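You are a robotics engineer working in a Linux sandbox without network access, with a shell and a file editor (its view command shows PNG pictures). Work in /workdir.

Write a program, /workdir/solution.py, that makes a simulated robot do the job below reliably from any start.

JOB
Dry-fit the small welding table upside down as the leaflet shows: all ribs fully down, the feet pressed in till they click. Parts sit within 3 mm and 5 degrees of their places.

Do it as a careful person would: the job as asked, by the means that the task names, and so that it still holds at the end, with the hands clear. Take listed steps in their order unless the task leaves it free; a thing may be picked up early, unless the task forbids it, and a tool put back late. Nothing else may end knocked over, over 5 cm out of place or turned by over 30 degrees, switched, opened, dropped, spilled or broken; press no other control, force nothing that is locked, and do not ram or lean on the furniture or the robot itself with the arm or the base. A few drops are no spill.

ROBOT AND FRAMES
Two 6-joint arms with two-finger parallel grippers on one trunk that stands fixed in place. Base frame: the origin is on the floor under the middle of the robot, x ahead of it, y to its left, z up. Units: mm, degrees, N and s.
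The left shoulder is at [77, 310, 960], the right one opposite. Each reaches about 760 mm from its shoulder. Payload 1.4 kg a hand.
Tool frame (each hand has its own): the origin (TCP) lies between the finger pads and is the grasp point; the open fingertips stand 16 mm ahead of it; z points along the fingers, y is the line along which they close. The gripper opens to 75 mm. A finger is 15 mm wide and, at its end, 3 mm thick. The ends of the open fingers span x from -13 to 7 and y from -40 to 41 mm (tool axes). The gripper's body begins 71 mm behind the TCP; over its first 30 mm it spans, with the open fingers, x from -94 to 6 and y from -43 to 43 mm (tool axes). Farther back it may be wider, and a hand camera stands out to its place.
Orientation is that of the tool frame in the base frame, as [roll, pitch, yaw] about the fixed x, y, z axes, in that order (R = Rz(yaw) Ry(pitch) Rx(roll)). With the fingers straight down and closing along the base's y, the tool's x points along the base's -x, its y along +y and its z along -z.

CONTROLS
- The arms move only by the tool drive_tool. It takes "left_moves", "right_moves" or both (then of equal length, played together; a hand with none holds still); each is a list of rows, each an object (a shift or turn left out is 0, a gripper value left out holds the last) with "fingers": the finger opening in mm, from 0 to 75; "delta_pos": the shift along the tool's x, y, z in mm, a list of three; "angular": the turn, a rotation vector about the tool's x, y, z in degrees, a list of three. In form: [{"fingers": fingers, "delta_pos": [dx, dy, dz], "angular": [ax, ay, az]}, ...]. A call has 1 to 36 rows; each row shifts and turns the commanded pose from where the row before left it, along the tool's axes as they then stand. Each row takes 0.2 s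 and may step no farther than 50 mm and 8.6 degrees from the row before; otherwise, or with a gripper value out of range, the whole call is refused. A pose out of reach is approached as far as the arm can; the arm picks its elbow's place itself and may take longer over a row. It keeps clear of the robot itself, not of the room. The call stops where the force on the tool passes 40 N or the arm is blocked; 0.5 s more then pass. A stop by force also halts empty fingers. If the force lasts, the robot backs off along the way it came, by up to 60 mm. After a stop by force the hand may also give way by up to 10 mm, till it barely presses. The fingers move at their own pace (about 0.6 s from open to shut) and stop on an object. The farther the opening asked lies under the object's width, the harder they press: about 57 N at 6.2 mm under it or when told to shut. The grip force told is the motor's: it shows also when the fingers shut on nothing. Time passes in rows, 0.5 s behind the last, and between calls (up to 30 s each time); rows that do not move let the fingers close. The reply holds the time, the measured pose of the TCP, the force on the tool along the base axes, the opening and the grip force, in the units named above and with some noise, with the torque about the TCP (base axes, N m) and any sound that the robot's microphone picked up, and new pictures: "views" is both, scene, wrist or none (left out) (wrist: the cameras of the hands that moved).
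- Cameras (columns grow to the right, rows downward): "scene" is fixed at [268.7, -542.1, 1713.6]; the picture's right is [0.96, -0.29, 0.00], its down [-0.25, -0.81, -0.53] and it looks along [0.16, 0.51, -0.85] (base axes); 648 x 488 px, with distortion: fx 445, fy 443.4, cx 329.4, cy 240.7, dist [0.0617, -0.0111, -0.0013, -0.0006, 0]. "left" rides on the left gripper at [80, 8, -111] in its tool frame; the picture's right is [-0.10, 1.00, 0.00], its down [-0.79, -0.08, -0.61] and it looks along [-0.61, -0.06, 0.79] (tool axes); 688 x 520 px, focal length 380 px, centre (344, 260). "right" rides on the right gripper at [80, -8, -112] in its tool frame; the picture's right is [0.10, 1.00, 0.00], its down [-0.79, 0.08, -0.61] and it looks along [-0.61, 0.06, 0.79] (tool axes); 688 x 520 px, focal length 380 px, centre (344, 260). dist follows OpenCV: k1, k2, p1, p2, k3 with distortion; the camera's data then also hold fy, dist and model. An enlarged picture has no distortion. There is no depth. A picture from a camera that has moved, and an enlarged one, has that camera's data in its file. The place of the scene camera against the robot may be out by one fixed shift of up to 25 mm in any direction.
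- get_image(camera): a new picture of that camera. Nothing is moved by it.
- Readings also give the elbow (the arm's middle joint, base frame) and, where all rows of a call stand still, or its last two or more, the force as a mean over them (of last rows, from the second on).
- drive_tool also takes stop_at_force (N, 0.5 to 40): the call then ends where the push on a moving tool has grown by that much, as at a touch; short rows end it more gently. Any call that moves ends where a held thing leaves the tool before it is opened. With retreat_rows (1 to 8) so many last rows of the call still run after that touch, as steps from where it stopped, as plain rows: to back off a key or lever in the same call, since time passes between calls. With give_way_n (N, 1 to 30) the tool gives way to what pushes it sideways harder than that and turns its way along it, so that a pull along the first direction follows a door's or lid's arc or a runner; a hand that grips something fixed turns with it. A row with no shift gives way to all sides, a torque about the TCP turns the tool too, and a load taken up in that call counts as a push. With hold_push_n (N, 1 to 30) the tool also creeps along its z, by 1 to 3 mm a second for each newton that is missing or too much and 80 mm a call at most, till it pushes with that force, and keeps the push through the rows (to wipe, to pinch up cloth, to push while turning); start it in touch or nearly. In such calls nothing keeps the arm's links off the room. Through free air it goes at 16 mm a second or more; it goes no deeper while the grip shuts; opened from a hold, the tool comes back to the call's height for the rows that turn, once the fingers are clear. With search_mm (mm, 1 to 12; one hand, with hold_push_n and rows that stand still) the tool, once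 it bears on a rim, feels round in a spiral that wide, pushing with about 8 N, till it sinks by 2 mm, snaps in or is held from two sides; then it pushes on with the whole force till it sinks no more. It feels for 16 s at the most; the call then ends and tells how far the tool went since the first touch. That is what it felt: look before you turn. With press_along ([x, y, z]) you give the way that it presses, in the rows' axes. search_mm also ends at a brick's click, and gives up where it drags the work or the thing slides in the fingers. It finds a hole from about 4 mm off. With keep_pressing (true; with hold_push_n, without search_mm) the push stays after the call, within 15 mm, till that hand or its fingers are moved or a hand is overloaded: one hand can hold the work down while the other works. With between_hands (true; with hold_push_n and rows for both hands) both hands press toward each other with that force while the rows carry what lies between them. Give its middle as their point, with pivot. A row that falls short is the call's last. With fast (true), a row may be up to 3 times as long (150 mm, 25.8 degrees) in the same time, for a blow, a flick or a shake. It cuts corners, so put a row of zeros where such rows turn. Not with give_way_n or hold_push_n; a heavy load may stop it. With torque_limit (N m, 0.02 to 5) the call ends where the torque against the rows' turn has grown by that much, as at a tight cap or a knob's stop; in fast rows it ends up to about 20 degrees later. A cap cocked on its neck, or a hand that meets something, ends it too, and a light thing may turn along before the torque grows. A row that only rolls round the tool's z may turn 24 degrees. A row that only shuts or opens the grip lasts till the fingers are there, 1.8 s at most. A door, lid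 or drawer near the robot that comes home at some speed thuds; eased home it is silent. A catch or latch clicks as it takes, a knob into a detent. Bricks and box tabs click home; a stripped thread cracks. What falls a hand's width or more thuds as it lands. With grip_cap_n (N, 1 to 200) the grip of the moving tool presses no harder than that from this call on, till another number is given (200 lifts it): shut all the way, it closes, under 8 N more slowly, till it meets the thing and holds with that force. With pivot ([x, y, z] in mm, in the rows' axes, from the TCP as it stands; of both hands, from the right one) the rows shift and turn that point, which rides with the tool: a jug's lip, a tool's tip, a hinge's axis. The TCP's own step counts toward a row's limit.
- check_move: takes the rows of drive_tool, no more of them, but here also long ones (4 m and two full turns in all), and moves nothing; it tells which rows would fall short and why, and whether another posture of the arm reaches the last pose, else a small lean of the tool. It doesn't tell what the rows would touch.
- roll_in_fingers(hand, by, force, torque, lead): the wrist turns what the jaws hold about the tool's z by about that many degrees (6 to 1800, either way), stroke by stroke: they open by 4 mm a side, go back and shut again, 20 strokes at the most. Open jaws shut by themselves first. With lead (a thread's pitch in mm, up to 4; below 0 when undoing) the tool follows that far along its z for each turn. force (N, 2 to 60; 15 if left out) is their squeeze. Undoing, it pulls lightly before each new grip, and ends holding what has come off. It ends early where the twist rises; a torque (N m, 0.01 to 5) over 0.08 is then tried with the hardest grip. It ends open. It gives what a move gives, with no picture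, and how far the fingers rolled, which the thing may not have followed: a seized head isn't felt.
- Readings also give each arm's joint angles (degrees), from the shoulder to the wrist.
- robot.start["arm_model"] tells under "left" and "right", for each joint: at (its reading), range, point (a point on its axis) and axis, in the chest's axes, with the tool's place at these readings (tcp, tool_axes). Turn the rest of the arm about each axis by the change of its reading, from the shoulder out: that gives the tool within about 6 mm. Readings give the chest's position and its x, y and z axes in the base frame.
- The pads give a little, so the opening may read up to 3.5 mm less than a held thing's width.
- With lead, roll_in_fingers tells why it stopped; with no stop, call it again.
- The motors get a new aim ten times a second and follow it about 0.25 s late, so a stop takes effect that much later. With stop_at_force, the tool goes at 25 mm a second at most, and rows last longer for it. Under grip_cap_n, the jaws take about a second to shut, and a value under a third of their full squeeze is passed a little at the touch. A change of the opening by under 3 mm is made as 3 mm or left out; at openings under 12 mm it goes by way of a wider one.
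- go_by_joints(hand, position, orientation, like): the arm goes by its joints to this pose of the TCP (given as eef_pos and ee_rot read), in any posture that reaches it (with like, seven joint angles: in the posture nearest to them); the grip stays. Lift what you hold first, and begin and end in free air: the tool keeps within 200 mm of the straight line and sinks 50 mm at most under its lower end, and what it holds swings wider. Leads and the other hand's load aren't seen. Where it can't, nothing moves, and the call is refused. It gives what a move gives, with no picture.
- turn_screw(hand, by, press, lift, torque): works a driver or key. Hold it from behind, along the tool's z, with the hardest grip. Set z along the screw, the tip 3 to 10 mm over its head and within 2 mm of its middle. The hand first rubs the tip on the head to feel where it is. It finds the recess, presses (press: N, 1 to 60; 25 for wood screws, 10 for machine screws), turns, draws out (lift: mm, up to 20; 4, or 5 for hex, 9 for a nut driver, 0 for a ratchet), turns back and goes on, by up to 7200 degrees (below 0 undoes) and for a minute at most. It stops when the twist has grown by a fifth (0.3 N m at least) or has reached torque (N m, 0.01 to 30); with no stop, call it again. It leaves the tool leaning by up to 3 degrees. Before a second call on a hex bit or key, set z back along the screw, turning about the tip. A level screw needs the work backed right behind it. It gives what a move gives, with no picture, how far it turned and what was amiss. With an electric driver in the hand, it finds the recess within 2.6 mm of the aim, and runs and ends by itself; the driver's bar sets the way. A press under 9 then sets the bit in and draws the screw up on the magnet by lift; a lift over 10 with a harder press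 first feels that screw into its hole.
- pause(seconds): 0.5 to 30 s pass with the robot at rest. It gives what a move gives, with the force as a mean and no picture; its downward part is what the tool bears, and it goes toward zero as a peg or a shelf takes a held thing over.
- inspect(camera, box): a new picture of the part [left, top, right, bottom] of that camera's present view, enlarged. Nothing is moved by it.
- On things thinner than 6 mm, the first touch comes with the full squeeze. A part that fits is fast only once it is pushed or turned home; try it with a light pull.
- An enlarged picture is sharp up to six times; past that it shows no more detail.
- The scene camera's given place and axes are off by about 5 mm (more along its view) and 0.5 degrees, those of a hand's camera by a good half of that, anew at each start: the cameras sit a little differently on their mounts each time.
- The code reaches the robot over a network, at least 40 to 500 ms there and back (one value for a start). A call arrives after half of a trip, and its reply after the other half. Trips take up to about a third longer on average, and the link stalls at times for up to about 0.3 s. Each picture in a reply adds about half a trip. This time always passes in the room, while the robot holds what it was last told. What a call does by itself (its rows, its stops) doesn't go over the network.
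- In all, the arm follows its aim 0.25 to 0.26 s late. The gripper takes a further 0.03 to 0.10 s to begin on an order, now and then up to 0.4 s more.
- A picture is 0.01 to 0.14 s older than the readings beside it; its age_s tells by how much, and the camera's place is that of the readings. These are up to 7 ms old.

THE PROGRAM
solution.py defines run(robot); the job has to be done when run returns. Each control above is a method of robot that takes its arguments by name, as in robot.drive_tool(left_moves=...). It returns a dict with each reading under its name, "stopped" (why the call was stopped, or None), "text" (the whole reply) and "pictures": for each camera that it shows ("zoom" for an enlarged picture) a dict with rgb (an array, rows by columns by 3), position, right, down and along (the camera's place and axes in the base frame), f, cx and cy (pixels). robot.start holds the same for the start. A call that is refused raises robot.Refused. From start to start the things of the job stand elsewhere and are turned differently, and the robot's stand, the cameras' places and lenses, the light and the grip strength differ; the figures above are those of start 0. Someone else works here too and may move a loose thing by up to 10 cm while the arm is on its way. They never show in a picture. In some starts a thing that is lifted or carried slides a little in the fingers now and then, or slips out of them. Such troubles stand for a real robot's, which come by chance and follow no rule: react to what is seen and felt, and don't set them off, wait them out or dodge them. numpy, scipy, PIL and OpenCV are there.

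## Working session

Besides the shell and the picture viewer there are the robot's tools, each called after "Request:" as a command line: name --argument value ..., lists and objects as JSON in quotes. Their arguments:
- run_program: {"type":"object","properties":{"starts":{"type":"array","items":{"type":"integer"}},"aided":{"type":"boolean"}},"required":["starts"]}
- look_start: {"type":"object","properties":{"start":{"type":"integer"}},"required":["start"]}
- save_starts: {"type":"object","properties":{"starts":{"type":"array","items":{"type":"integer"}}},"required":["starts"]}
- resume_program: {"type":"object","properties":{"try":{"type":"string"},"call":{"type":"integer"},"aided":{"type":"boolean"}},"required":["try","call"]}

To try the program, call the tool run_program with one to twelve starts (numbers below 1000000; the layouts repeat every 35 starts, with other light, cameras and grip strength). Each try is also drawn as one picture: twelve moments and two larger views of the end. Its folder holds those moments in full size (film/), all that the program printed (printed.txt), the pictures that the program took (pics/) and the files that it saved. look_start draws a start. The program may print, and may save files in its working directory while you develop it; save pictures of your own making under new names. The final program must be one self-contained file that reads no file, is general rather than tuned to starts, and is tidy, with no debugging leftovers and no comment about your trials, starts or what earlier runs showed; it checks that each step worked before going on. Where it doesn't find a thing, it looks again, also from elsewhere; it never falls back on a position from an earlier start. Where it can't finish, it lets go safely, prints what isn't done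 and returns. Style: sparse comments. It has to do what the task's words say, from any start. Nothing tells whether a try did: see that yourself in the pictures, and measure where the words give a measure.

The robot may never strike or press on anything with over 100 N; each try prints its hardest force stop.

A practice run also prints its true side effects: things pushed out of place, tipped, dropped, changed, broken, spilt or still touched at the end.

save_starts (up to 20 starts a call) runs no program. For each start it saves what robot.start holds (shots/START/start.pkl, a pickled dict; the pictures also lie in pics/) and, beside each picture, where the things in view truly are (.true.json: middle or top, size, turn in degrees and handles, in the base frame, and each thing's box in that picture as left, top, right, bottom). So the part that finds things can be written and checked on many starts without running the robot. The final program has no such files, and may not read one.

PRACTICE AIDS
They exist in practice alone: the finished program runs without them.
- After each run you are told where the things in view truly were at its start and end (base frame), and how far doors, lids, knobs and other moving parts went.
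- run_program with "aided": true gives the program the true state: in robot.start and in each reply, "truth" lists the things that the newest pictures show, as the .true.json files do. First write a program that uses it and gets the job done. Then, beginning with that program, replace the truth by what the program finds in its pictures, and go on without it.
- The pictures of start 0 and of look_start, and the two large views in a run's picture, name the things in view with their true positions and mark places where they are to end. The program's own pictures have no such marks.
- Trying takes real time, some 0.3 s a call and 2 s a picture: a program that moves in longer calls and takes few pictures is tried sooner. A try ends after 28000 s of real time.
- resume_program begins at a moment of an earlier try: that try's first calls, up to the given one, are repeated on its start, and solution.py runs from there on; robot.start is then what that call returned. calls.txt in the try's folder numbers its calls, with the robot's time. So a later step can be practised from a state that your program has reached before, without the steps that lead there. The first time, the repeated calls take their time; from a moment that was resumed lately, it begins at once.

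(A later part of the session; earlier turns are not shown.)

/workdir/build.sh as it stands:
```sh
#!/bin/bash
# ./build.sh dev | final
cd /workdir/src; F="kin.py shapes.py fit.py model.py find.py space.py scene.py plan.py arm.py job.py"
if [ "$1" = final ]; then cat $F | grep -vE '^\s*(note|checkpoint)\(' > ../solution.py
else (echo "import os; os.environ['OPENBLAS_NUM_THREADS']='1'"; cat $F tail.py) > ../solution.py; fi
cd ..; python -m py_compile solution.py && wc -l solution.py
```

Request:
resume_program --try "043_start97" --call 749 --aided true

```text
start 97: the program ran to its end; ended at 2558 s after 83 calls; force stops 0; side effects: none; picture: runs/044_start97/film.png
truly, at the start (base frame, mm): slotted table plate middle [462.0, -38.0, 743.0], turned -89.0 degrees; long tabbed rib middle [411.0, 269.0, 773.0], turned 10.0 degrees; long tabbed rib middle [417.0, 233.0, 773.0], turned 10.0 degrees; long tabbed rib middle [424.0, 198.0, 773.0], turned 10.0 degrees; long tabbed rib middle [430.0, 162.0, 773.0], turned 10.0 degrees; short cross rib middle [508.0, -262.0, 770.0], turned 25.0 degrees; short cross rib middle [523.0, -295.0, 770.0], turned 25.0 degrees; short cross rib middle [539.0, -328.0, 770.0], turned 25.0 degrees; short cross rib middle [554.0, -360.0, 770.0], turned 25.0 degrees; short cross rib middle [570.0, -393.0, 770.0], turned 25.0 degrees; short cross rib middle [585.0, -425.0, 770.0], turned 25.0 degrees; square tube leg middle [362.0, 336.0, 800.0], turned -28.0 degrees; square tube leg middle [371.0, 417.0, 800.0], turned -63.0 degrees; square tube leg middle [654.0, 325.0, 800.0], turned -36.0 degrees; square tube leg middle [558.0, 415.0, 800.0], turned 136.0 degrees; push-in foot middle [328.0, -303.0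, 752.0], turned -98.0 degrees
truly, at the end (base frame, mm): slotted table plate middle [457.0, -40.0, 743.0], turned -89.0 degrees; long tabbed rib middle [408.0, -41.0, 765.0], turned -89.0 degrees; long tabbed rib middle [372.0, -42.0, 765.0], turned -89.0 degrees; long tabbed rib middle [506.0, -39.0, 765.0], turned -89.0 degrees; long tabbed rib middle [542.0, -38.0, 765.0], turned 91.0 degrees; short cross rib middle [456.0, -7.0, 768.0], turned 1.0 degrees; short cross rib middle [457.0, -73.0, 768.0], turned 1.0 degrees; short cross rib middle [454.0, 95.0, 768.0], turned 1.0 degrees; short cross rib middle [455.0, 59.0, 768.0], turned 1.0 degrees; short cross rib middle [459.0, -139.0, 768.0], turned 1.0 degrees; short cross rib middle [459.0, -175.0, 768.0], turned 1.0 degrees; square tube leg middle [387.0, 76.0, 806.0], turned 1.0 degrees; square tube leg middle [526.0, -156.0, 806.0], turned -89.0 degrees; square tube leg middle [392.0, -158.0, 806.0], turned -89.0 degrees; square tube leg middle [522.0, 78.0, 806.0], turned 91.0 degrees; push-in foot middle [387.0, 76.0, 866.0], turned -179.0 degrees
```

```bash
cd /workdir; cat runs/044_start97/printed.txt; grep -E 'SEEK|TROUBLE|HOP|check|press|END' runs/044_start97/log.txt | cut -c1-160
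```

```text
762 2346 SEEK foot 53.20 0.87 0 [388.5 64.3 871.8] 16.18
762 2346 HOP foot left True 5.60 [389.4 67.5 883.3] [388.3 62.4 878.0] [-4.0 -24.0] 29.60 [0.0 0.0 0.0]
784 2432 pressed [0.7 -0.5 -0.7 0.1 0.1 -0.1]
785 2435 press 6 [0.8 -1.5 0.6] False
786 2437 press 10 [0.9 -1.6 1.1] False
787 2438 press 14 [1.2 -0.7 1.1] False
788 2440 press 18 [1.5 -1.2 0.5] True
789 2442 press 22 [0.3 -0.5 -0.3] True
795 2455 HOP foot right True 5.02 [307.5 -169.2 763.2] [382.5 -171.2 878.0] [-1.5 -12.0] 29.60 [0.0 0.0 0.0]
821 2534 pressed [0.9 -0.4 -0.4 0.2 0.2 0.3]
822 2537 press 6 [1.9 1.1 -0.0] False
823 2539 press 10 [1.2 1.2 0.1] False
824 2540 press 14 [0.7 1.1 0.1] False
825 2542 press 18 [2.0 2.0 -0.8] True
826 2544 press 22 [0.7 1.5 -2.0] True
832 2556 END cpu 27.27
```

View /workdir/runs/044_start97/film.png

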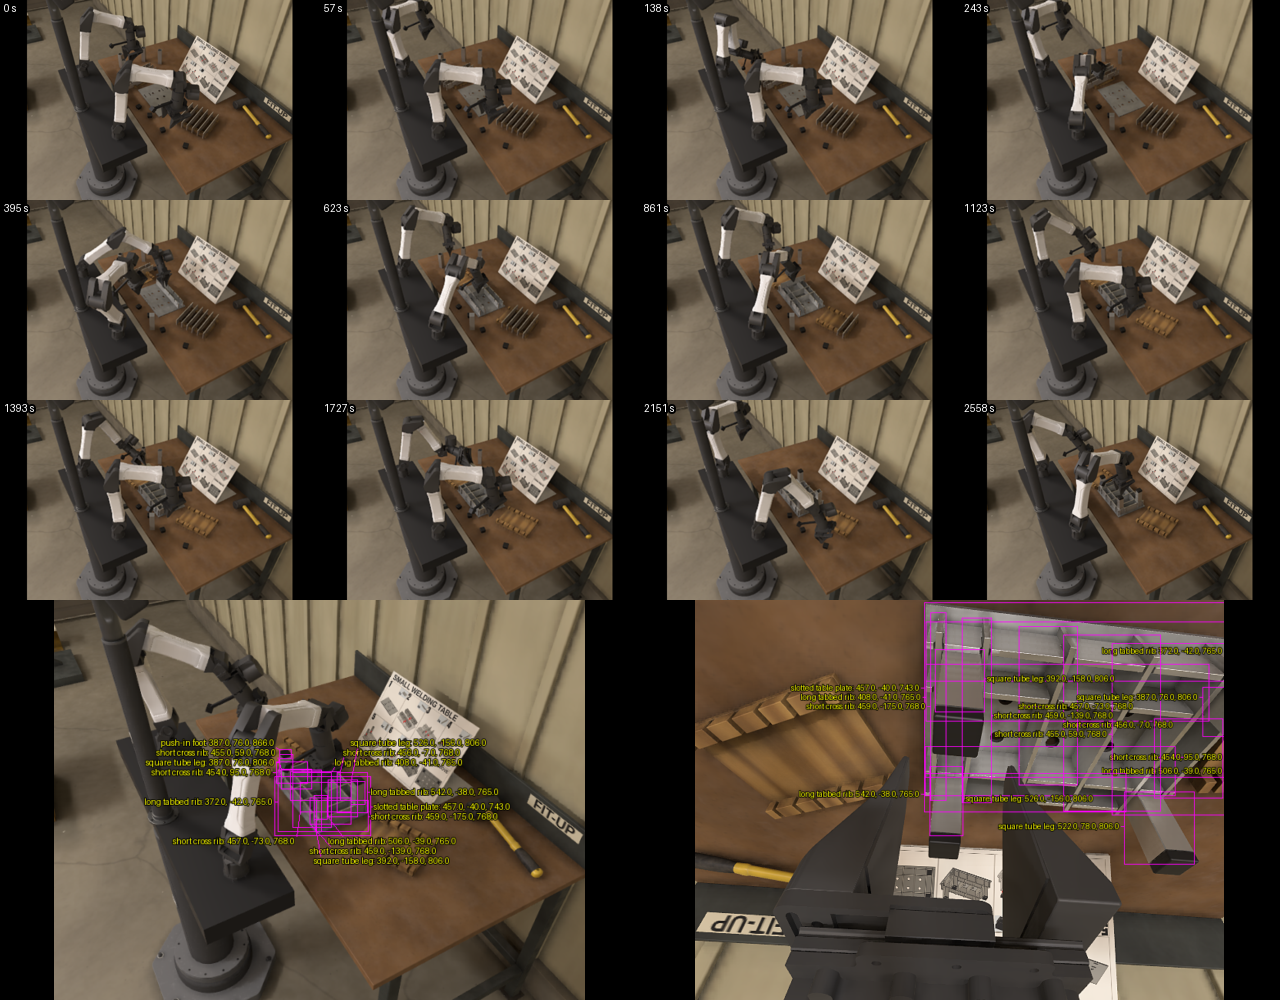

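```bash
cd /workdir; echo '{"most":12}' > conf.json; ./build.sh final; grep -nE 'note\(|CONF|traceback|checkpoint|open\(|pickle|truth' solution.py; python -m pyflakes solution.py 2>/dev/null | head; head -30 solution.py; cp solution.py final_v1.py
```

```text
2377 solution.py
from collections import Counter
from contextlib import suppress
from functools import lru_cache, partial
from itertools import permutations, product
from typing import NamedTuple

import cv2
import numpy as np
from scipy.fft import fft2, ifft2
from scipy.linalg import block_diag
from scipy.sparse.csgraph import dijkstra
from scipy.spatial import cKDTree
from scipy.spatial.distance import cdist
from scipy.spatial.transform import Rotation as Rot


def rotm(w):
    return cv2.Rodrigues(np.radians(np.asarray(w, float)))[0]


def rotv(R):
    return Rot.from_matrix(R[:3, :3]).as_rotvec(degrees=True)


def frame(p=(0, 0, 0), w=(0, 0, 0)):
    T = np.eye(4)
    T[:3, :3] = rotm(w)
    T[:3, 3] = p
    return T
```

Request:
run_program --starts '[100,101,102,103,104,105,106,107,108,109,110,112]'

```text
start 100: the program ran to its end; ended at 1569 s after 621 calls; force stops 0; side effects: none; picture: runs/045_start100/film.png
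truly, at the start (base frame, mm): slotted table plate middle [480.0, 26.0, 743.0], turned -91.0 degrees; long tabbed rib middle [385.0, 406.0, 773.0], turned 8.0 degrees; long tabbed rib middle [391.0, 370.0, 773.0], turned 8.0 degrees; long tabbed rib middle [396.0, 335.0, 773.0], turned 8.0 degrees; long tabbed rib middle [401.0, 299.0, 773.0], turned 8.0 degrees; short cross rib middle [519.0, -178.0, 770.0], turned 12.0 degrees; short cross rib middle [527.0, -214.0, 770.0], turned 12.0 degrees; short cross rib middle [534.0, -249.0, 770.0], turned 12.0 degrees; short cross rib middle [542.0, -284.0, 770.0], turned 12.0 degrees; short cross rib middle [549.0, -319.0, 770.0], turned 12.0 degrees; short cross rib middle [556.0, -355.0, 770.0], turned 12.0 degrees; square tube leg middle [282.0, 142.0, 800.0], turned 39.0 degrees; square tube leg middle [365.0, 539.0, 800.0], turned 66.0 degrees; square tube leg middle [637.0, 266.0, 800.0], turned -102.0 degrees; square tube leg middle [558.0, 242.0, 800.0], turned -84.0 degrees; push-in foot middle [285.0, -185.0, 752.0], turned 16.0 degrees
truly, at the end (base frame, mm): slotted table plate middle [475.0, 28.0, 743.0], turned -78.0 degrees; long tabbed rib middle [523.0, 38.0, 765.0], turned -78.0 degrees; long tabbed rib middle [427.0, 17.0, 765.0], turned -78.0 degrees; long tabbed rib middle [392.0, 9.0, 765.0], turned -78.0 degrees; long tabbed rib middle [558.0, 46.0, 765.0], turned -78.0 degrees; short cross rib middle [481.0, -5.0, 768.0], turned 12.0 degrees; short cross rib middle [467.0, 60.0, 768.0], turned 12.0 degrees; short cross rib middle [503.0, -105.0, 768.0], turned 12.0 degrees; short cross rib middle [495.0, -69.0, 768.0], turned 12.0 degrees; short cross rib middle [453.0, 124.0, 768.0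], turned 12.0 degrees; short cross rib middle [446.0, 160.0, 768.0], turned -168.0 degrees; square tube leg middle [565.0, -73.0, 806.0], turned 12.0 degrees; square tube leg middle [515.0, 156.0, 806.0], turned 12.0 degrees; square tube leg middle [385.0, 127.0, 806.0], turned -78.0 degrees; square tube leg middle [434.0, -101.0, 806.0], turned -169.0 degrees; push-in foot middle [434.0, -101.0, 866.0], turned -79.0 degrees
The table is dry-fitted.

start 101: the program ran to its end; ended at 1759 s after 691 calls; force stops 0; side effects: none; picture: runs/045_start101/film.png
truly, at the start (base frame, mm): slotted table plate middle [455.0, 9.0, 743.0], turned -179.0 degrees; long tabbed rib middle [390.0, 292.0, 773.0], turned 0.0 degrees; long tabbed rib middle [389.0, 256.0, 773.0], turned 0.0 degrees; long tabbed rib middle [389.0, 220.0, 773.0], turned 0.0 degrees; long tabbed rib middle [389.0, 184.0, 773.0], turned 0.0 degrees; short cross rib middle [538.0, -208.0, 770.0], turned -10.0 degrees; short cross rib middle [532.0, -243.0, 770.0], turned -10.0 degrees; short cross rib middle [526.0, -279.0, 770.0], turned -10.0 degrees; short cross rib middle [519.0, -314.0, 770.0], turned -10.0 degrees; short cross rib middle [513.0, -350.0, 770.0], turned -10.0 degrees; short cross rib middle [507.0, -385.0, 770.0], turned -10.0 degrees; square tube leg middle [461.0, 390.0, 800.0], turned 176.0 degrees; square tube leg middle [292.0, 555.0, 800.0], turned -73.0 degrees; square tube leg middle [603.0, 237.0, 800.0], turned 118.0 degrees; square tube leg middle [391.0, 491.0, 800.0], turned 71.0 degrees; push-in foot middle [380.0, -274.0, 752.0], turned 106.0 degrees
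truly, at the end (base frame, mm): slotted table plate middle [375.0, 11.0, 743.0], turned -180.0 degrees; long tabbed rib middle [375.0, 60.0, 765.0], turned 0.0 degrees; long tabbed rib middle [375.0, 96.0, 765.0], turned 0.0 degrees; long tabbed rib middle [375.0, -38.0, 765.0], turned 0.0 degrees; long tabbed rib middle [375.0, -74.0, 765.0], turned 0.0 degrees; short cross rib middle [240.0, 10.0, 768.0], turned 90.0 degrees; short cross rib middle [276.0, 11.0, 768.0], turned 90.0 degrees; short cross rib middle [474.0, 11.0, 768.0], turned 90.0 degrees; short cross rib middle [510.0, 11.0, 768.0], turned 90.0 degrees; short cross rib middle [342.0, 11.0, 768.0], turned 90.0 degrees; short cross rib middle [408.0, 11.0, 768.0], turned 90.0 degrees; square tube leg middle [258.0, -56.0, 806.0], turned 90.0 degrees; square tube leg middle [492.0, 78.0, 806.0], turned -90.0 degrees; square tube leg middle [258.0, 78.0, 806.0], turned 1.0 degrees; square tube leg middle [491.0, -56.0, 806.0], turned 0.0 degrees; push-in foot middle [258.0, 78.0, 866.0], turned -179.0 degrees
The table is dry-fitted.

start 102: the program ran to its end; ended at 1540 s after 599 calls; force stops 0; side effects: none; picture: runs/045_start102/film.png
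truly, at the start (base frame, mm): slotted table plate middle [451.0, -72.0, 743.0], turned -88.0 degrees; long tabbed rib middle [372.0, 275.0, 773.0], turned 2.0 degrees; long tabbed rib middle [373.0, 239.0, 773.0], turned 2.0 degrees; long tabbed rib middle [374.0, 203.0, 773.0], turned 2.0 degrees; long tabbed rib middle [375.0, 167.0, 773.0], turned 2.0 degrees; short cross rib middle [447.0, -279.0, 770.0], turned 4.0 degrees; short cross rib middle [449.0, -315.0, 770.0], turned 4.0 degrees; short cross rib middle [451.0, -351.0, 770.0], turned 4.0 degrees; short cross rib middle [453.0, -386.0, 770.0], turned 4.0 degrees; short cross rib middle [456.0, -422.0, 770.0], turned 4.0 degrees; short cross rib middle [458.0, -458.0, 770.0], turned 4.0 degrees; square tube leg middle [399.0, 339.0, 800.0], turned 167.0 degrees; square tube leg middle [279.0, 342.0, 800.0], turned 45.0 degrees; square tube leg middle [298.0, 426.0, 800.0], turned 34.0 degrees; square tube leg middle [509.0, 426.0, 800.0], turned 137.0 degrees; push-in foot middle [390.0, -589.0, 752.0], turned -168.0 degrees
truly, at the end (base frame, mm): slotted table plate middle [448.0, -73.0, 743.0], turned -87.0 degrees; long tabbed rib middle [363.0, -77.0, 765.0], turned -87.0 degrees; long tabbed rib middle [399.0, -76.0, 765.0], turned -87.0 degrees; long tabbed rib middle [497.0, -71.0, 765.0], turned -87.0 degrees; long tabbed rib middle [533.0, -69.0, 765.0], turned 93.0 degrees; short cross rib middle [449.0, -106.0, 768.0], turned 3.0 degrees; short cross rib middle [446.0, -40.0, 768.0], turned 3.0 degrees; short cross rib middle [454.0, -208.0, 768.0], turned 3.0 degrees; short cross rib middle [452.0, -172.0, 768.0], turned 3.0 degrees; short cross rib middle [443.0, 26.0, 768.0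], turned 3.0 degrees; short cross rib middle [442.0, 62.0, 768.0], turned 3.0 degrees; square tube leg middle [510.0, 47.0, 806.0], turned -177.0 degrees; square tube leg middle [520.0, -187.0, 806.0], turned 3.0 degrees; square tube leg middle [375.0, 40.0, 806.0], turned 3.0 degrees; square tube leg middle [386.0, -193.0, 806.0], turned 3.0 degrees; push-in foot middle [375.0, 40.0, 866.0], turned -87.0 degrees
The table is dry-fitted.

start 103: the program ran to its end; ended at 1846 s after 682 calls; force stops 0; side effects: none; picture: runs/045_start103/film.png
truly, at the start (base frame, mm): slotted table plate middle [376.0, -98.0, 743.0], turned -139.0 degrees; long tabbed rib middle [425.0, 235.0, 773.0], turned 1.0 degrees; long tabbed rib middle [426.0, 199.0, 773.0], turned 1.0 degrees; long tabbed rib middle [426.0, 163.0, 773.0], turned 1.0 degrees; long tabbed rib middle [427.0, 127.0, 773.0], turned 1.0 degrees; short cross rib middle [510.0, -337.0, 770.0], turned -3.0 degrees; short cross rib middle [509.0, -373.0, 770.0], turned -3.0 degrees; short cross rib middle [507.0, -409.0, 770.0], turned -3.0 degrees; short cross rib middle [505.0, -445.0, 770.0], turned -3.0 degrees; short cross rib middle [504.0, -481.0, 770.0], turned -3.0 degrees; short cross rib middle [502.0, -517.0, 770.0], turned -3.0 degrees; square tube leg middle [234.0, 189.0, 800.0], turned -69.0 degrees; square tube leg middle [547.0, 318.0, 800.0], turned -176.0 degrees; square tube leg middle [308.0, 300.0, 800.0], turned 0.0 degrees; square tube leg middle [604.0, 16.0, 800.0], turned 54.0 degrees; push-in foot middle [365.0, -438.0, 752.0], turned 31.0 degrees
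truly, at the end (base frame, mm): slotted table plate middle [337.0, -71.0, 743.0], turned -97.0 degrees; long tabbed rib middle [386.0, -76.0, 765.0], turned -97.0 degrees; long tabbed rib middle [288.0, -65.0, 765.0], turned -97.0 degrees; long tabbed rib middle [252.0, -61.0, 765.0], turned -97.0 degrees; long tabbed rib middle [421.0, -81.0, 765.0], turned -97.0 degrees; short cross rib middle [333.0, -103.0, 768.0], turned -7.0 degrees; short cross rib middle [340.0, -38.0, 768.0], turned -7.0 degrees; short cross rib middle [352.0, 64.0, 768.0], turned -7.0 degrees; short cross rib middle [348.0, 28.0, 768.0], turned -6.0 degrees; short cross rib middle [325.0, -169.0, 768.0], turned -7.0 degrees; short cross rib middle [321.0, -205.0, 768.0], turned -7.0 degrees; square tube leg middle [417.0, 38.0, 806.0], turned -97.0 degrees; square tube leg middle [256.0, -180.0, 806.0], turned -7.0 degrees; square tube leg middle [283.0, 53.0, 806.0], turned -7.0 degrees; square tube leg middle [390.0, -195.0, 806.0], turned 83.0 degrees; push-in foot middle [417.0, 38.0, 866.0], turned 173.0 degrees
The table is dry-fitted.

start 104: the program ran to its end; ended at 1610 s after 648 calls; force stops 0; side effects: none; picture: runs/045_start104/film.png
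truly, at the start (base frame, mm): slotted table plate middle [426.0, -41.0, 743.0], turned -89.0 degrees; long tabbed rib middle [387.0, 267.0, 773.0], turned -6.0 degrees; long tabbed rib middle [383.0, 231.0, 773.0], turned -6.0 degrees; long tabbed rib middle [379.0, 195.0, 773.0], turned -6.0 degrees; long tabbed rib middle [375.0, 160.0, 773.0], turned -6.0 degrees; short cross rib middle [484.0, -271.0, 770.0], turned 16.0 degrees; short cross rib middle [494.0, -306.0, 770.0], turned 16.0 degrees; short cross rib middle [503.0, -341.0, 770.0], turned 16.0 degrees; short cross rib middle [513.0, -375.0, 770.0], turned 16.0 degrees; short cross rib middle [523.0, -410.0, 770.0], turned 16.0 degrees; short cross rib middle [532.0, -445.0, 770.0], turned 16.0 degrees; square tube leg middle [434.0, 351.0, 800.0], turned 108.0 degrees; square tube leg middle [483.0, 414.0, 800.0], turned -84.0 degrees; square tube leg middle [383.0, 371.0, 800.0], turned 97.0 degrees; square tube leg middle [607.0, 288.0, 800.0], turned -82.0 degrees; push-in foot middle [275.0, -480.0, 752.0], turned -1.0 degrees
truly, at the end (base frame, mm): slotted table plate middle [421.0, -41.0, 743.0], turned -89.0 degrees; long tabbed rib middle [336.0, -43.0, 765.0], turned -89.0 degrees; long tabbed rib middle [372.0, -43.0, 765.0], turned -89.0 degrees; long tabbed rib middle [470.0, -40.0, 765.0], turned -89.0 degrees; long tabbed rib middle [506.0, -40.0, 765.0], turned -89.0 degrees; short cross rib middle [420.0, -9.0, 768.0], turned 1.0 degrees; short cross rib middle [422.0, -75.0, 768.0], turned 1.0 degrees; short cross rib middle [418.0, 94.0, 768.0], turned 1.0 degrees; short cross rib middle [419.0, 57.0, 768.0], turned 1.0 degrees; short cross rib middle [423.0, -140.0,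 768.0], turned 1.0 degrees; short cross rib middle [424.0, -177.0, 768.0], turned 1.0 degrees; square tube leg middle [351.0, 73.0, 806.0], turned 91.0 degrees; square tube leg middle [356.0, -160.0, 806.0], turned -179.0 degrees; square tube leg middle [486.0, 77.0, 806.0], turned 91.0 degrees; square tube leg middle [490.0, -157.0, 806.0], turned -179.0 degrees; push-in foot middle [490.0, -157.0, 866.0], turned 91.0 degrees
The table is dry-fitted.

start 105: the program ran to its end; ended at 1478 s after 606 calls; force stops 0; side effects: none; picture: runs/045_start105/film.png
truly, at the start (base frame, mm): slotted table plate middle [494.0, -7.0, 743.0], turned -159.0 degrees; long tabbed rib middle [504.0, 297.0, 773.0], turned -3.0 degrees; long tabbed rib middle [502.0, 261.0, 773.0], turned -3.0 degrees; long tabbed rib middle [500.0, 225.0, 773.0], turned -3.0 degrees; long tabbed rib middle [498.0, 189.0, 773.0], turned -3.0 degrees; short cross rib middle [567.0, -210.0, 770.0], turned -1.0 degrees; short cross rib middle [567.0, -246.0, 770.0], turned -1.0 degrees; short cross rib middle [566.0, -282.0, 770.0], turned -1.0 degrees; short cross rib middle [566.0, -318.0, 770.0], turned -1.0 degrees; short cross rib middle [566.0, -354.0, 770.0], turned -1.0 degrees; short cross rib middle [565.0, -390.0, 770.0], turned -1.0 degrees; square tube leg middle [540.0, 405.0, 800.0], turned -153.0 degrees; square tube leg middle [402.0, 399.0, 800.0], turned 58.0 degrees; square tube leg middle [448.0, 510.0, 800.0], turned 64.0 degrees; square tube leg middle [390.0, 496.0, 800.0], turned 113.0 degrees; push-in foot middle [343.0, -293.0, 752.0], turned -155.0 degrees
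truly, at the end (base frame, mm): slotted table plate middle [436.0, -4.0, 743.0], turned 157.0 degrees; long tabbed rib middle [469.0, 74.0, 765.0], turned -23.0 degrees; long tabbed rib middle [455.0, 41.0, 765.0], turned -23.0 degrees; long tabbed rib middle [416.0, -50.0, 765.0], turned -23.0 degrees; long tabbed rib middle [402.0, -83.0, 765.0], turned -23.0 degrees; short cross rib middle [344.0, 34.0, 768.0], turned 67.0 degrees; short cross rib middle [526.0, -44.0, 768.0], turned 67.0 degrees; short cross rib middle [466.0, -18.0, 768.0], turned 67.0 degrees; short cross rib middle [405.0, 8.0, 768.0], turned 67.0 degrees; short cross rib middle [559.0, -58.0, 768.0], turned 67.0 degrees; short cross rib middle [311.0, 49.0, 768.0], turned 67.0 degrees; square tube leg middle [516.0, -113.0, 806.0], turned 157.0 degrees; square tube leg middle [569.0, 11.0, 806.0], turned -23.0 degrees; square tube leg middle [301.0, -20.0, 806.0], turned -23.0 degrees; square tube leg middle [354.0, 103.0, 806.0], turned 67.0 degrees; push-in foot middle [516.0, -113.0, 866.0], turned -23.0 degrees
The table is dry-fitted.

start 106: the program ran to its end; ended at 1495 s after 596 calls; force stops 0; side effects: none; picture: runs/045_start106/film.png
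truly, at the start (base frame, mm): slotted table plate middle [421.0, -62.0, 743.0], turned -176.0 degrees; long tabbed rib middle [423.0, 329.0, 773.0], turned -8.0 degrees; long tabbed rib middle [418.0, 293.0, 773.0], turned -8.0 degrees; long tabbed rib middle [414.0, 257.0, 773.0], turned -8.0 degrees; long tabbed rib middle [409.0, 221.0, 773.0], turned -8.0 degrees; short cross rib middle [417.0, -214.0, 770.0], turned 2.0 degrees; short cross rib middle [419.0, -250.0, 770.0], turned 2.0 degrees; short cross rib middle [420.0, -286.0, 770.0], turned 2.0 degrees; short cross rib middle [421.0, -322.0, 770.0], turned 2.0 degrees; short cross rib middle [423.0, -357.0, 770.0], turned 2.0 degrees; short cross rib middle [424.0, -393.0, 770.0], turned 2.0 degrees; square tube leg middle [303.0, 448.0, 800.0], turned -100.0 degrees; square tube leg middle [289.0, 139.0, 800.0], turned -22.0 degrees; square tube leg middle [231.0, 172.0, 800.0], turned -163.0 degrees; square tube leg middle [286.0, 534.0, 800.0], turned -6.0 degrees; push-in foot middle [229.0, 102.0, 752.0], turned 137.0 degrees
truly, at the end (base frame, mm): slotted table plate middle [419.0, -60.0, 743.0], turned -176.0 degrees; long tabbed rib middle [424.0, -145.0, 765.0], turned 4.0 degrees; long tabbed rib middle [422.0, -109.0, 765.0], turned 4.0 degrees; long tabbed rib middle [413.0, 25.0, 765.0], turned 4.0 degrees; long tabbed rib middle [415.0, -11.0, 765.0], turned 4.0 degrees; short cross rib middle [452.0, -58.0, 768.0], turned 94.0 degrees; short cross rib middle [518.0, -53.0, 768.0], turned 94.0 degrees; short cross rib middle [320.0, -66.0, 768.0], turned 94.0 degrees; short cross rib middle [284.0, -68.0, 768.0], turned 94.0 degrees; short cross rib middle [386.0, -62.0, 768.0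], turned 94.0 degrees; short cross rib middle [554.0, -51.0, 768.0], turned 94.0 degrees; square tube leg middle [297.0, 0.0, 806.0], turned -176.0 degrees; square tube leg middle [539.0, -120.0, 806.0], turned -86.0 degrees; square tube leg middle [306.0, -135.0, 806.0], turned 94.0 degrees; square tube leg middle [532.0, 14.0, 806.0], turned 4.0 degrees; push-in foot middle [297.0, 0.0, 866.0], turned -86.0 degrees
The table is dry-fitted.

start 107: the program ran to its end; ended at 1857 s after 629 calls; force stops 0; side effects: none; picture: runs/045_start107/film.png
truly, at the start (base frame, mm): slotted table plate middle [425.0, -123.0, 743.0], turned 168.0 degrees; long tabbed rib middle [507.0, 244.0, 773.0], turned -3.0 degrees; long tabbed rib middle [505.0, 208.0, 773.0], turned -3.0 degrees; long tabbed rib middle [503.0, 172.0, 773.0], turned -3.0 degrees; long tabbed rib middle [502.0, 136.0, 773.0], turned -3.0 degrees; short cross rib middle [479.0, -320.0, 770.0], turned -16.0 degrees; short cross rib middle [469.0, -355.0, 770.0], turned -16.0 degrees; short cross rib middle [459.0, -389.0, 770.0], turned -16.0 degrees; short cross rib middle [449.0, -424.0, 770.0], turned -16.0 degrees; short cross rib middle [438.0, -458.0, 770.0], turned -16.0 degrees; short cross rib middle [428.0, -493.0, 770.0], turned -16.0 degrees; square tube leg middle [355.0, 301.0, 800.0], turned -39.0 degrees; square tube leg middle [575.0, 41.0, 800.0], turned -84.0 degrees; square tube leg middle [316.0, 385.0, 800.0], turned -84.0 degrees; square tube leg middle [280.0, 285.0, 800.0], turned -50.0 degrees; push-in foot middle [285.0, -527.0, 752.0], turned -144.0 degrees
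truly, at the end (base frame, mm): slotted table plate middle [423.0, -121.0, 743.0], turned 167.0 degrees; long tabbed rib middle [442.0, -38.0, 765.0], turned -13.0 degrees; long tabbed rib middle [434.0, -73.0, 765.0], turned -13.0 degrees; long tabbed rib middle [412.0, -169.0, 765.0], turned -13.0 degrees; long tabbed rib middle [404.0, -204.0, 765.0], turned -13.0 degrees; short cross rib middle [292.0, -91.0, 768.0], turned 77.0 degrees; short cross rib middle [327.0, -99.0, 768.0], turned 77.0 degrees; short cross rib middle [455.0, -128.0, 768.0], turned 77.0 degrees; short cross rib middle [555.0, -151.0, 768.0], turned 77.0 degrees; short cross rib middle [391.0, -114.0, 768.0], turned 77.0 degrees; short cross rib middle [520.0, -143.0, 768.0], turned 77.0 degrees; square tube leg middle [522.0, -213.0, 806.0], turned -103.0 degrees; square tube leg middle [552.0, -82.0, 806.0], turned -103.0 degrees; square tube leg middle [324.0, -30.0, 806.0], turned 167.0 degrees; square tube leg middle [294.0, -161.0, 806.0], turned -103.0 degrees; push-in foot middle [522.0, -213.0, 866.0], turned -103.0 degrees
The table is dry-fitted.

start 108: the program ran to its end; ended at 1679 s after 645 calls; force stops 0; side effects: none; picture: runs/045_start108/film.png
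truly, at the start (base frame, mm): slotted table plate middle [438.0, -8.0, 743.0], turned 4.0 degrees; long tabbed rib middle [427.0, 281.0, 773.0], turned 24.0 degrees; long tabbed rib middle [441.0, 248.0, 773.0], turned 24.0 degrees; long tabbed rib middle [456.0, 215.0, 773.0], turned 24.0 degrees; long tabbed rib middle [470.0, 182.0, 773.0], turned 24.0 degrees; short cross rib middle [488.0, -242.0, 770.0], turned -2.0 degrees; short cross rib middle [486.0, -278.0, 770.0], turned -2.0 degrees; short cross rib middle [485.0, -314.0, 770.0], turned -2.0 degrees; short cross rib middle [484.0, -350.0, 770.0], turned -2.0 degrees; short cross rib middle [483.0, -386.0, 770.0], turned -2.0 degrees; short cross rib middle [482.0, -422.0, 770.0], turned -2.0 degrees; square tube leg middle [371.0, 482.0, 800.0], turned 94.0 degrees; square tube leg middle [570.0, 386.0, 800.0], turned 105.0 degrees; square tube leg middle [306.0, 388.0, 800.0], turned 80.0 degrees; square tube leg middle [402.0, 385.0, 800.0], turned -79.0 degrees; push-in foot middle [241.0, 81.0, 752.0], turned -139.0 degrees
truly, at the end (base frame, mm): slotted table plate middle [398.0, -35.0, 743.0], turned -25.0 degrees; long tabbed rib middle [434.0, 42.0, 765.0], turned -25.0 degrees; long tabbed rib middle [419.0, 10.0, 765.0], turned -25.0 degrees; long tabbed rib middle [378.0, -80.0, 765.0], turned -25.0 degrees; long tabbed rib middle [363.0, -112.0, 765.0], turned -25.0 degrees; short cross rib middle [521.0, -92.0, 768.0], turned 65.0 degrees; short cross rib middle [368.0, -21.0, 768.0], turned 65.0 degrees; short cross rib middle [428.0, -49.0, 768.0], turned 65.0 degrees; short cross rib middle [489.0, -77.0, 768.0], turned 65.0 degrees; short cross rib middle [308.0, 7.0, 768.0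], turned 65.0 degrees; short cross rib middle [276.0, 22.0, 768.0], turned 65.0 degrees; square tube leg middle [533.0, -23.0, 806.0], turned 65.0 degrees; square tube leg middle [264.0, -47.0, 806.0], turned 65.0 degrees; square tube leg middle [477.0, -146.0, 806.0], turned -25.0 degrees; square tube leg middle [320.0, 75.0, 806.0], turned -115.0 degrees; push-in foot middle [264.0, -47.0, 866.0], turned 65.0 degrees
The table is dry-fitted.

start 109: the program ran to its end; ended at 1614 s after 647 calls; force stops 0; side effects: none; picture: runs/045_start109/film.png
truly, at the start (base frame, mm): slotted table plate middle [494.0, -72.0, 743.0], turned 177.0 degrees; long tabbed rib middle [455.0, 216.0, 773.0], turned 0.0 degrees; long tabbed rib middle [455.0, 180.0, 773.0], turned 0.0 degrees; long tabbed rib middle [455.0, 144.0, 773.0], turned 0.0 degrees; long tabbed rib middle [455.0, 108.0, 773.0], turned 0.0 degrees; short cross rib middle [430.0, -296.0, 770.0], turned 2.0 degrees; short cross rib middle [431.0, -332.0, 770.0], turned 2.0 degrees; short cross rib middle [432.0, -368.0, 770.0], turned 2.0 degrees; short cross rib middle [434.0, -404.0, 770.0], turned 2.0 degrees; short cross rib middle [435.0, -440.0, 770.0], turned 2.0 degrees; short cross rib middle [436.0, -476.0, 770.0], turned 2.0 degrees; square tube leg middle [313.0, 286.0, 800.0], turned -13.0 degrees; square tube leg middle [533.0, 355.0, 800.0], turned -132.0 degrees; square tube leg middle [715.0, 167.0, 800.0], turned 160.0 degrees; square tube leg middle [696.0, 279.0, 800.0], turned -135.0 degrees; push-in foot middle [392.0, -232.0, 752.0], turned -98.0 degrees
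truly, at the end (base frame, mm): slotted table plate middle [370.0, -42.0, 743.0], turned 176.0 degrees; long tabbed rib middle [375.0, 42.0, 765.0], turned -4.0 degrees; long tabbed rib middle [373.0, 7.0, 765.0], turned -4.0 degrees; long tabbed rib middle [366.0, -92.0, 765.0], turned -4.0 degrees; long tabbed rib middle [364.0, -127.0, 765.0], turned -4.0 degrees; short cross rib middle [402.0, -45.0, 768.0], turned 86.0 degrees; short cross rib middle [336.0, -41.0, 768.0], turned 86.0 degrees; short cross rib middle [504.0, -52.0, 768.0], turned 86.0 degrees; short cross rib middle [468.0, -49.0, 768.0], turned 86.0 degrees; short cross rib middle [271.0, -36.0, 768.0], turned 86.0 degrees; short cross rib middle [235.0, -34.0, 768.0], turned 86.0 degrees; square tube leg middle [481.0, -117.0, 806.0], turned -94.0 degrees; square tube leg middle [491.0, 17.0, 806.0], turned 176.0 degrees; square tube leg middle [257.0, 32.0, 806.0], turned 86.0 degrees; square tube leg middle [249.0, -102.0, 806.0], turned -94.0 degrees; push-in foot middle [481.0, -117.0, 866.0], turned -94.0 degrees
The table is dry-fitted.

start 110: the program ran to its end; ended at 2175 s after 812 calls; force stops 0; side effects: none; picture: runs/045_start110/film.png
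truly, at the start (base frame, mm): slotted table plate middle [540.0, 7.0, 743.0], turned 38.0 degrees; long tabbed rib middle [465.0, 335.0, 773.0], turned -2.0 degrees; long tabbed rib middle [464.0, 300.0, 773.0], turned -2.0 degrees; long tabbed rib middle [462.0, 264.0, 773.0], turned -2.0 degrees; long tabbed rib middle [461.0, 228.0, 773.0], turned -2.0 degrees; short cross rib middle [566.0, -242.0, 770.0], turned 8.0 degrees; short cross rib middle [571.0, -277.0, 770.0], turned 8.0 degrees; short cross rib middle [575.0, -313.0, 770.0], turned 8.0 degrees; short cross rib middle [580.0, -349.0, 770.0], turned 8.0 degrees; short cross rib middle [585.0, -384.0, 770.0], turned 8.0 degrees; short cross rib middle [590.0, -420.0, 770.0], turned 8.0 degrees; square tube leg middle [592.0, 417.0, 800.0], turned -130.0 degrees; square tube leg middle [776.0, 294.0, 800.0], turned 97.0 degrees; square tube leg middle [502.0, 446.0, 800.0], turned 15.0 degrees; square tube leg middle [709.0, 399.0, 800.0], turned 153.0 degrees; push-in foot middle [324.0, 136.0, 752.0], turned -30.0 degrees
truly, at the end (base frame, mm): slotted table plate middle [414.0, -26.0, 743.0], turned -7.0 degrees; long tabbed rib middle [424.0, 59.0, 765.0], turned -7.0 degrees; long tabbed rib middle [420.0, 23.0, 765.0], turned -7.0 degrees; long tabbed rib middle [404.0, -110.0, 765.0], turned -7.0 degrees; long tabbed rib middle [408.0, -75.0, 765.0], turned -7.0 degrees; short cross rib middle [447.0, -30.0, 768.0], turned 83.0 degrees; short cross rib middle [381.0, -22.0, 768.0], turned 83.0 degrees; short cross rib middle [548.0, -42.0, 768.0], turned 83.0 degrees; short cross rib middle [512.0, -38.0, 768.0], turned 83.0 degrees; short cross rib middle [316.0, -14.0, 768.0], turned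 83.0 degrees; short cross rib middle [280.0, -10.0, 768.0], turned 83.0 degrees; square tube leg middle [538.0, 27.0, 806.0], turned 173.0 degrees; square tube leg middle [289.0, -79.0, 806.0], turned 173.0 degrees; square tube leg middle [522.0, -107.0, 806.0], turned -97.0 degrees; square tube leg middle [306.0, 54.0, 806.0], turned 83.0 degrees; push-in foot middle [538.0, 27.0, 866.0], turned 173.0 degrees
The table is dry-fitted.

start 112: the program ran to its end; ended at 1441 s after 581 calls; force stops 0; side effects: none; picture: runs/045_start112/film.png
truly, at the start (base frame, mm): slotted table plate middle [443.0, -20.0, 743.0], turned -85.0 degrees; long tabbed rib middle [506.0, 359.0, 773.0], turned -7.0 degrees; long tabbed rib middle [501.0, 323.0, 773.0], turned -7.0 degrees; long tabbed rib middle [497.0, 287.0, 773.0], turned -7.0 degrees; long tabbed rib middle [492.0, 252.0, 773.0], turned -7.0 degrees; short cross rib middle [494.0, -224.0, 770.0], turned 3.0 degrees; short cross rib middle [495.0, -260.0, 770.0], turned 3.0 degrees; short cross rib middle [497.0, -296.0, 770.0], turned 3.0 degrees; short cross rib middle [499.0, -332.0, 770.0], turned 3.0 degrees; short cross rib middle [501.0, -368.0, 770.0], turned 3.0 degrees; short cross rib middle [503.0, -403.0, 770.0], turned 3.0 degrees; square tube leg middle [520.0, 476.0, 800.0], turned 11.0 degrees; square tube leg middle [373.0, 182.0, 800.0], turned 168.0 degrees; square tube leg middle [428.0, 490.0, 800.0], turned 6.0 degrees; square tube leg middle [656.0, 88.0, 800.0], turned 12.0 degrees; push-in foot middle [272.0, 23.0, 752.0], turned -41.0 degrees
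truly, at the end (base frame, mm): slotted table plate middle [441.0, -20.0, 743.0], turned -85.0 degrees; long tabbed rib middle [490.0, -16.0, 765.0], turned -85.0 degrees; long tabbed rib middle [526.0, -12.0, 765.0], turned -85.0 degrees; long tabbed rib middle [356.0, -27.0, 765.0], turned -85.0 degrees; long tabbed rib middle [392.0, -24.0, 765.0], turned -85.0 degrees; short cross rib middle [453.0, -154.0, 768.0], turned 5.0 degrees; short cross rib middle [438.0, 13.0, 768.0], turned 5.0 degrees; short cross rib middle [444.0, -53.0, 768.0], turned 5.0 degrees; short cross rib middle [449.0, -119.0, 768.0], turned 5.0 degrees; short cross rib middle [432.0, 79.0, 768.0], turned 5.0 degrees; short cross rib middle [429.0, 115.0, 768.0], turned 5.0 degrees; square tube leg middle [384.0, -142.0, 806.0], turned -85.0 degrees; square tube leg middle [518.0, -131.0, 806.0], turned 95.0 degrees; square tube leg middle [497.0, 103.0, 806.0], turned 5.0 degrees; square tube leg middle [364.0, 91.0, 806.0], turned -85.0 degrees; push-in foot middle [364.0, 91.0, 866.0], turned -86.0 degrees
The table is dry-fitted.
```

```bash
cd /workdir; ls runs/045_start100 runs/045_start100/film; head -5 runs/045_start100/calls.txt | cut -c1-250; for d in runs/045_*; do echo $d $(grep -c -i 'snap' $d/calls.txt) $(grep -c -iE 'left the tool|thud' $d/calls.txt) $(ls $d/pics/*.png | wc -l); done
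```

```text
runs/045_start100:
calls.txt
film
film.png
pics
printed.txt
solution.py

runs/045_start100/film:
00_0s.png
01_41s.png
02_108s.png
03_165s.png
04_238s.png
05_350s.png
06_550s.png
07_756s.png
08_938s.png
09_1099s.png
10_1360s.png
11_1569s.png
1 0.8 s go_by_joints
2 1.6 s go_by_joints
3 4.9 s drive_tool
4 6.7 s drive_tool
5 7.7 s drive_tool
runs/045_start100 0 0 200
runs/045_start101 0 0 223
runs/045_start102 0 0 197
runs/045_start103 0 0 219
runs/045_start104 0 0 212
runs/045_start105 0 0 198
runs/045_start106 0 0 199
runs/045_start107 0 0 206
runs/045_start108 0 0 215
runs/045_start109 0 0 207
runs/045_start110 0 0 245
runs/045_start112 0 0 195
```

```bash
cd /workdir; cat > endm.py <<'EOF'
import sys,glob,cv2,numpy as np,os
n=int(sys.argv[1]); ims=[]
for d in sorted(glob.glob(f'runs/{n:03d}_start*')):
    f=sorted(glob.glob(d+'/film/*.png'))[-1]; im=cv2.imread(f); h,w=im.shape[:2]
    c=im[int(.2*h):int(.75*h),int(.32*w):int(.78*w)]; c=cv2.resize(c,(400,360),interpolation=cv2.INTER_CUBIC); c=cv2.convertScaleAbs(c,alpha=1.35)
    cv2.putText(c,d.split('_')[-1],(4,16),0,.55,(0,255,255),1); ims.append(c)
while len(ims)%4: ims.append(0*ims[0])
cv2.imwrite('/tmp/end.png',np.vstack([np.hstack(ims[i:i+4]) for i in range(0,len(ims),4)])); print(w,h)
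EOF
python endm.py 45
```

```text
640 400
```

View /tmp/end.png

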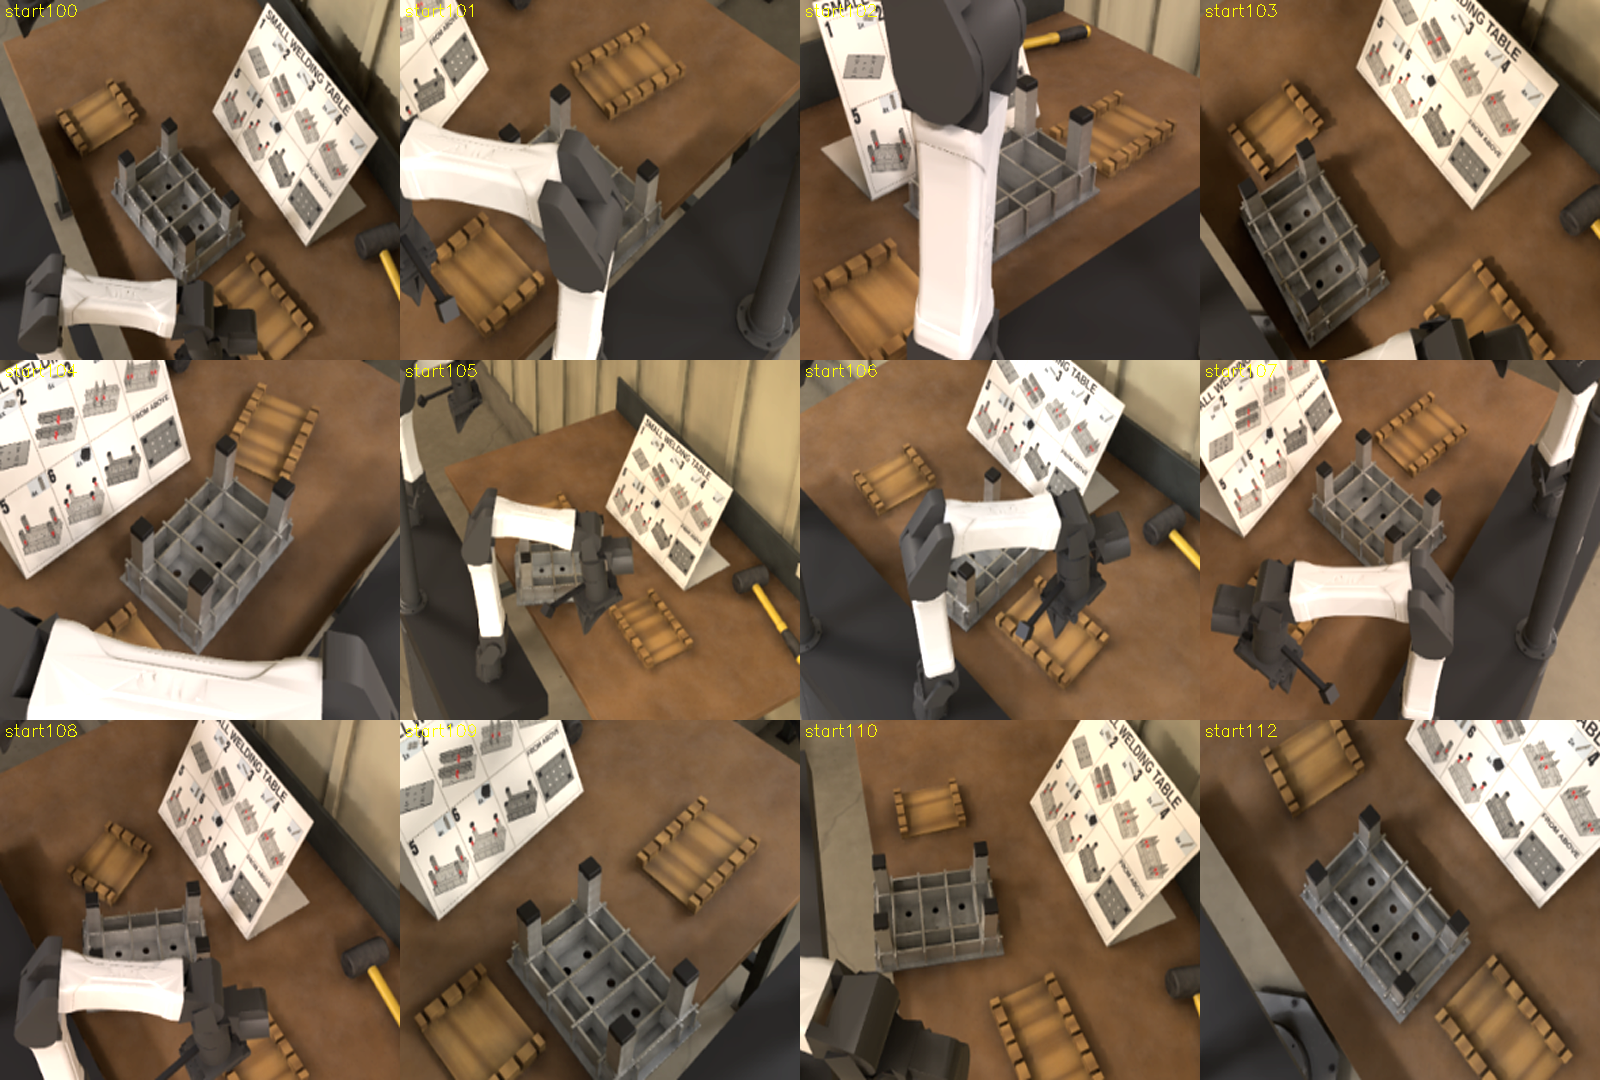

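```bash
cd /workdir; echo '{"most":20}' > conf.json; ./build.sh dev; cat S; cat R; df -h /workdir | tail -1
```

```text
2530 solution.py
#!/bin/bash
# S run : one line a start
for d in /workdir/runs/$(printf %03d $1)_start*; do f=$d/log.txt
echo "${d##*start}: ins $(grep -c ' seen ' $f) snap $(grep -c 'heard: snap' $f) hops $(grep -c HOP $f) stops $(grep -c 'passed its limit' $f) $(grep -E 'TROUBLE|CRASH' $f | sed -E 's/^([0-9]+) [0-9]+ (TROUBLE )?/\1:/; s/Trouble//; s/Traceback.*//; s/<<.*//' | cut -c1-50 | tr '\n' ' ') $(grep END $f)"; done
#!/bin/bash
# R run start : recovery story
f=/workdir/runs/$(printf %03d $1)_start$2/log.txt
echo "== $2 ins $(grep -c ' seen ' $f)"; awk '/ FORCED /{printf "\n%s F-%s %d,%d,%d ", $1,$4,substr($5,2),$6,$7} / TROUBLE Lost/{printf "L@%s ", $6} / SEEK /{printf "S(%d %.2f %d|%d,%d,%d|%d) ", $5,$6,$7,substr($8,2),$9,$10,$11} / HOP .* False [0-9.]+ \[[^]]*\] False/{printf "R%d ", $7} / offered /{printf "H "} / TROUBLE [^L]/{s=$0; sub(/.*TROUBLE /,"",s); sub(/\[<.*/,"",s); gsub(/Trouble|[()\047]/,"",s); printf "!%s:%s ", $1, substr(s,1,28)} END{print ""}' $f | cut -c1-${W:-420}
/dev/vda        252G   34G   48G  42% /
```

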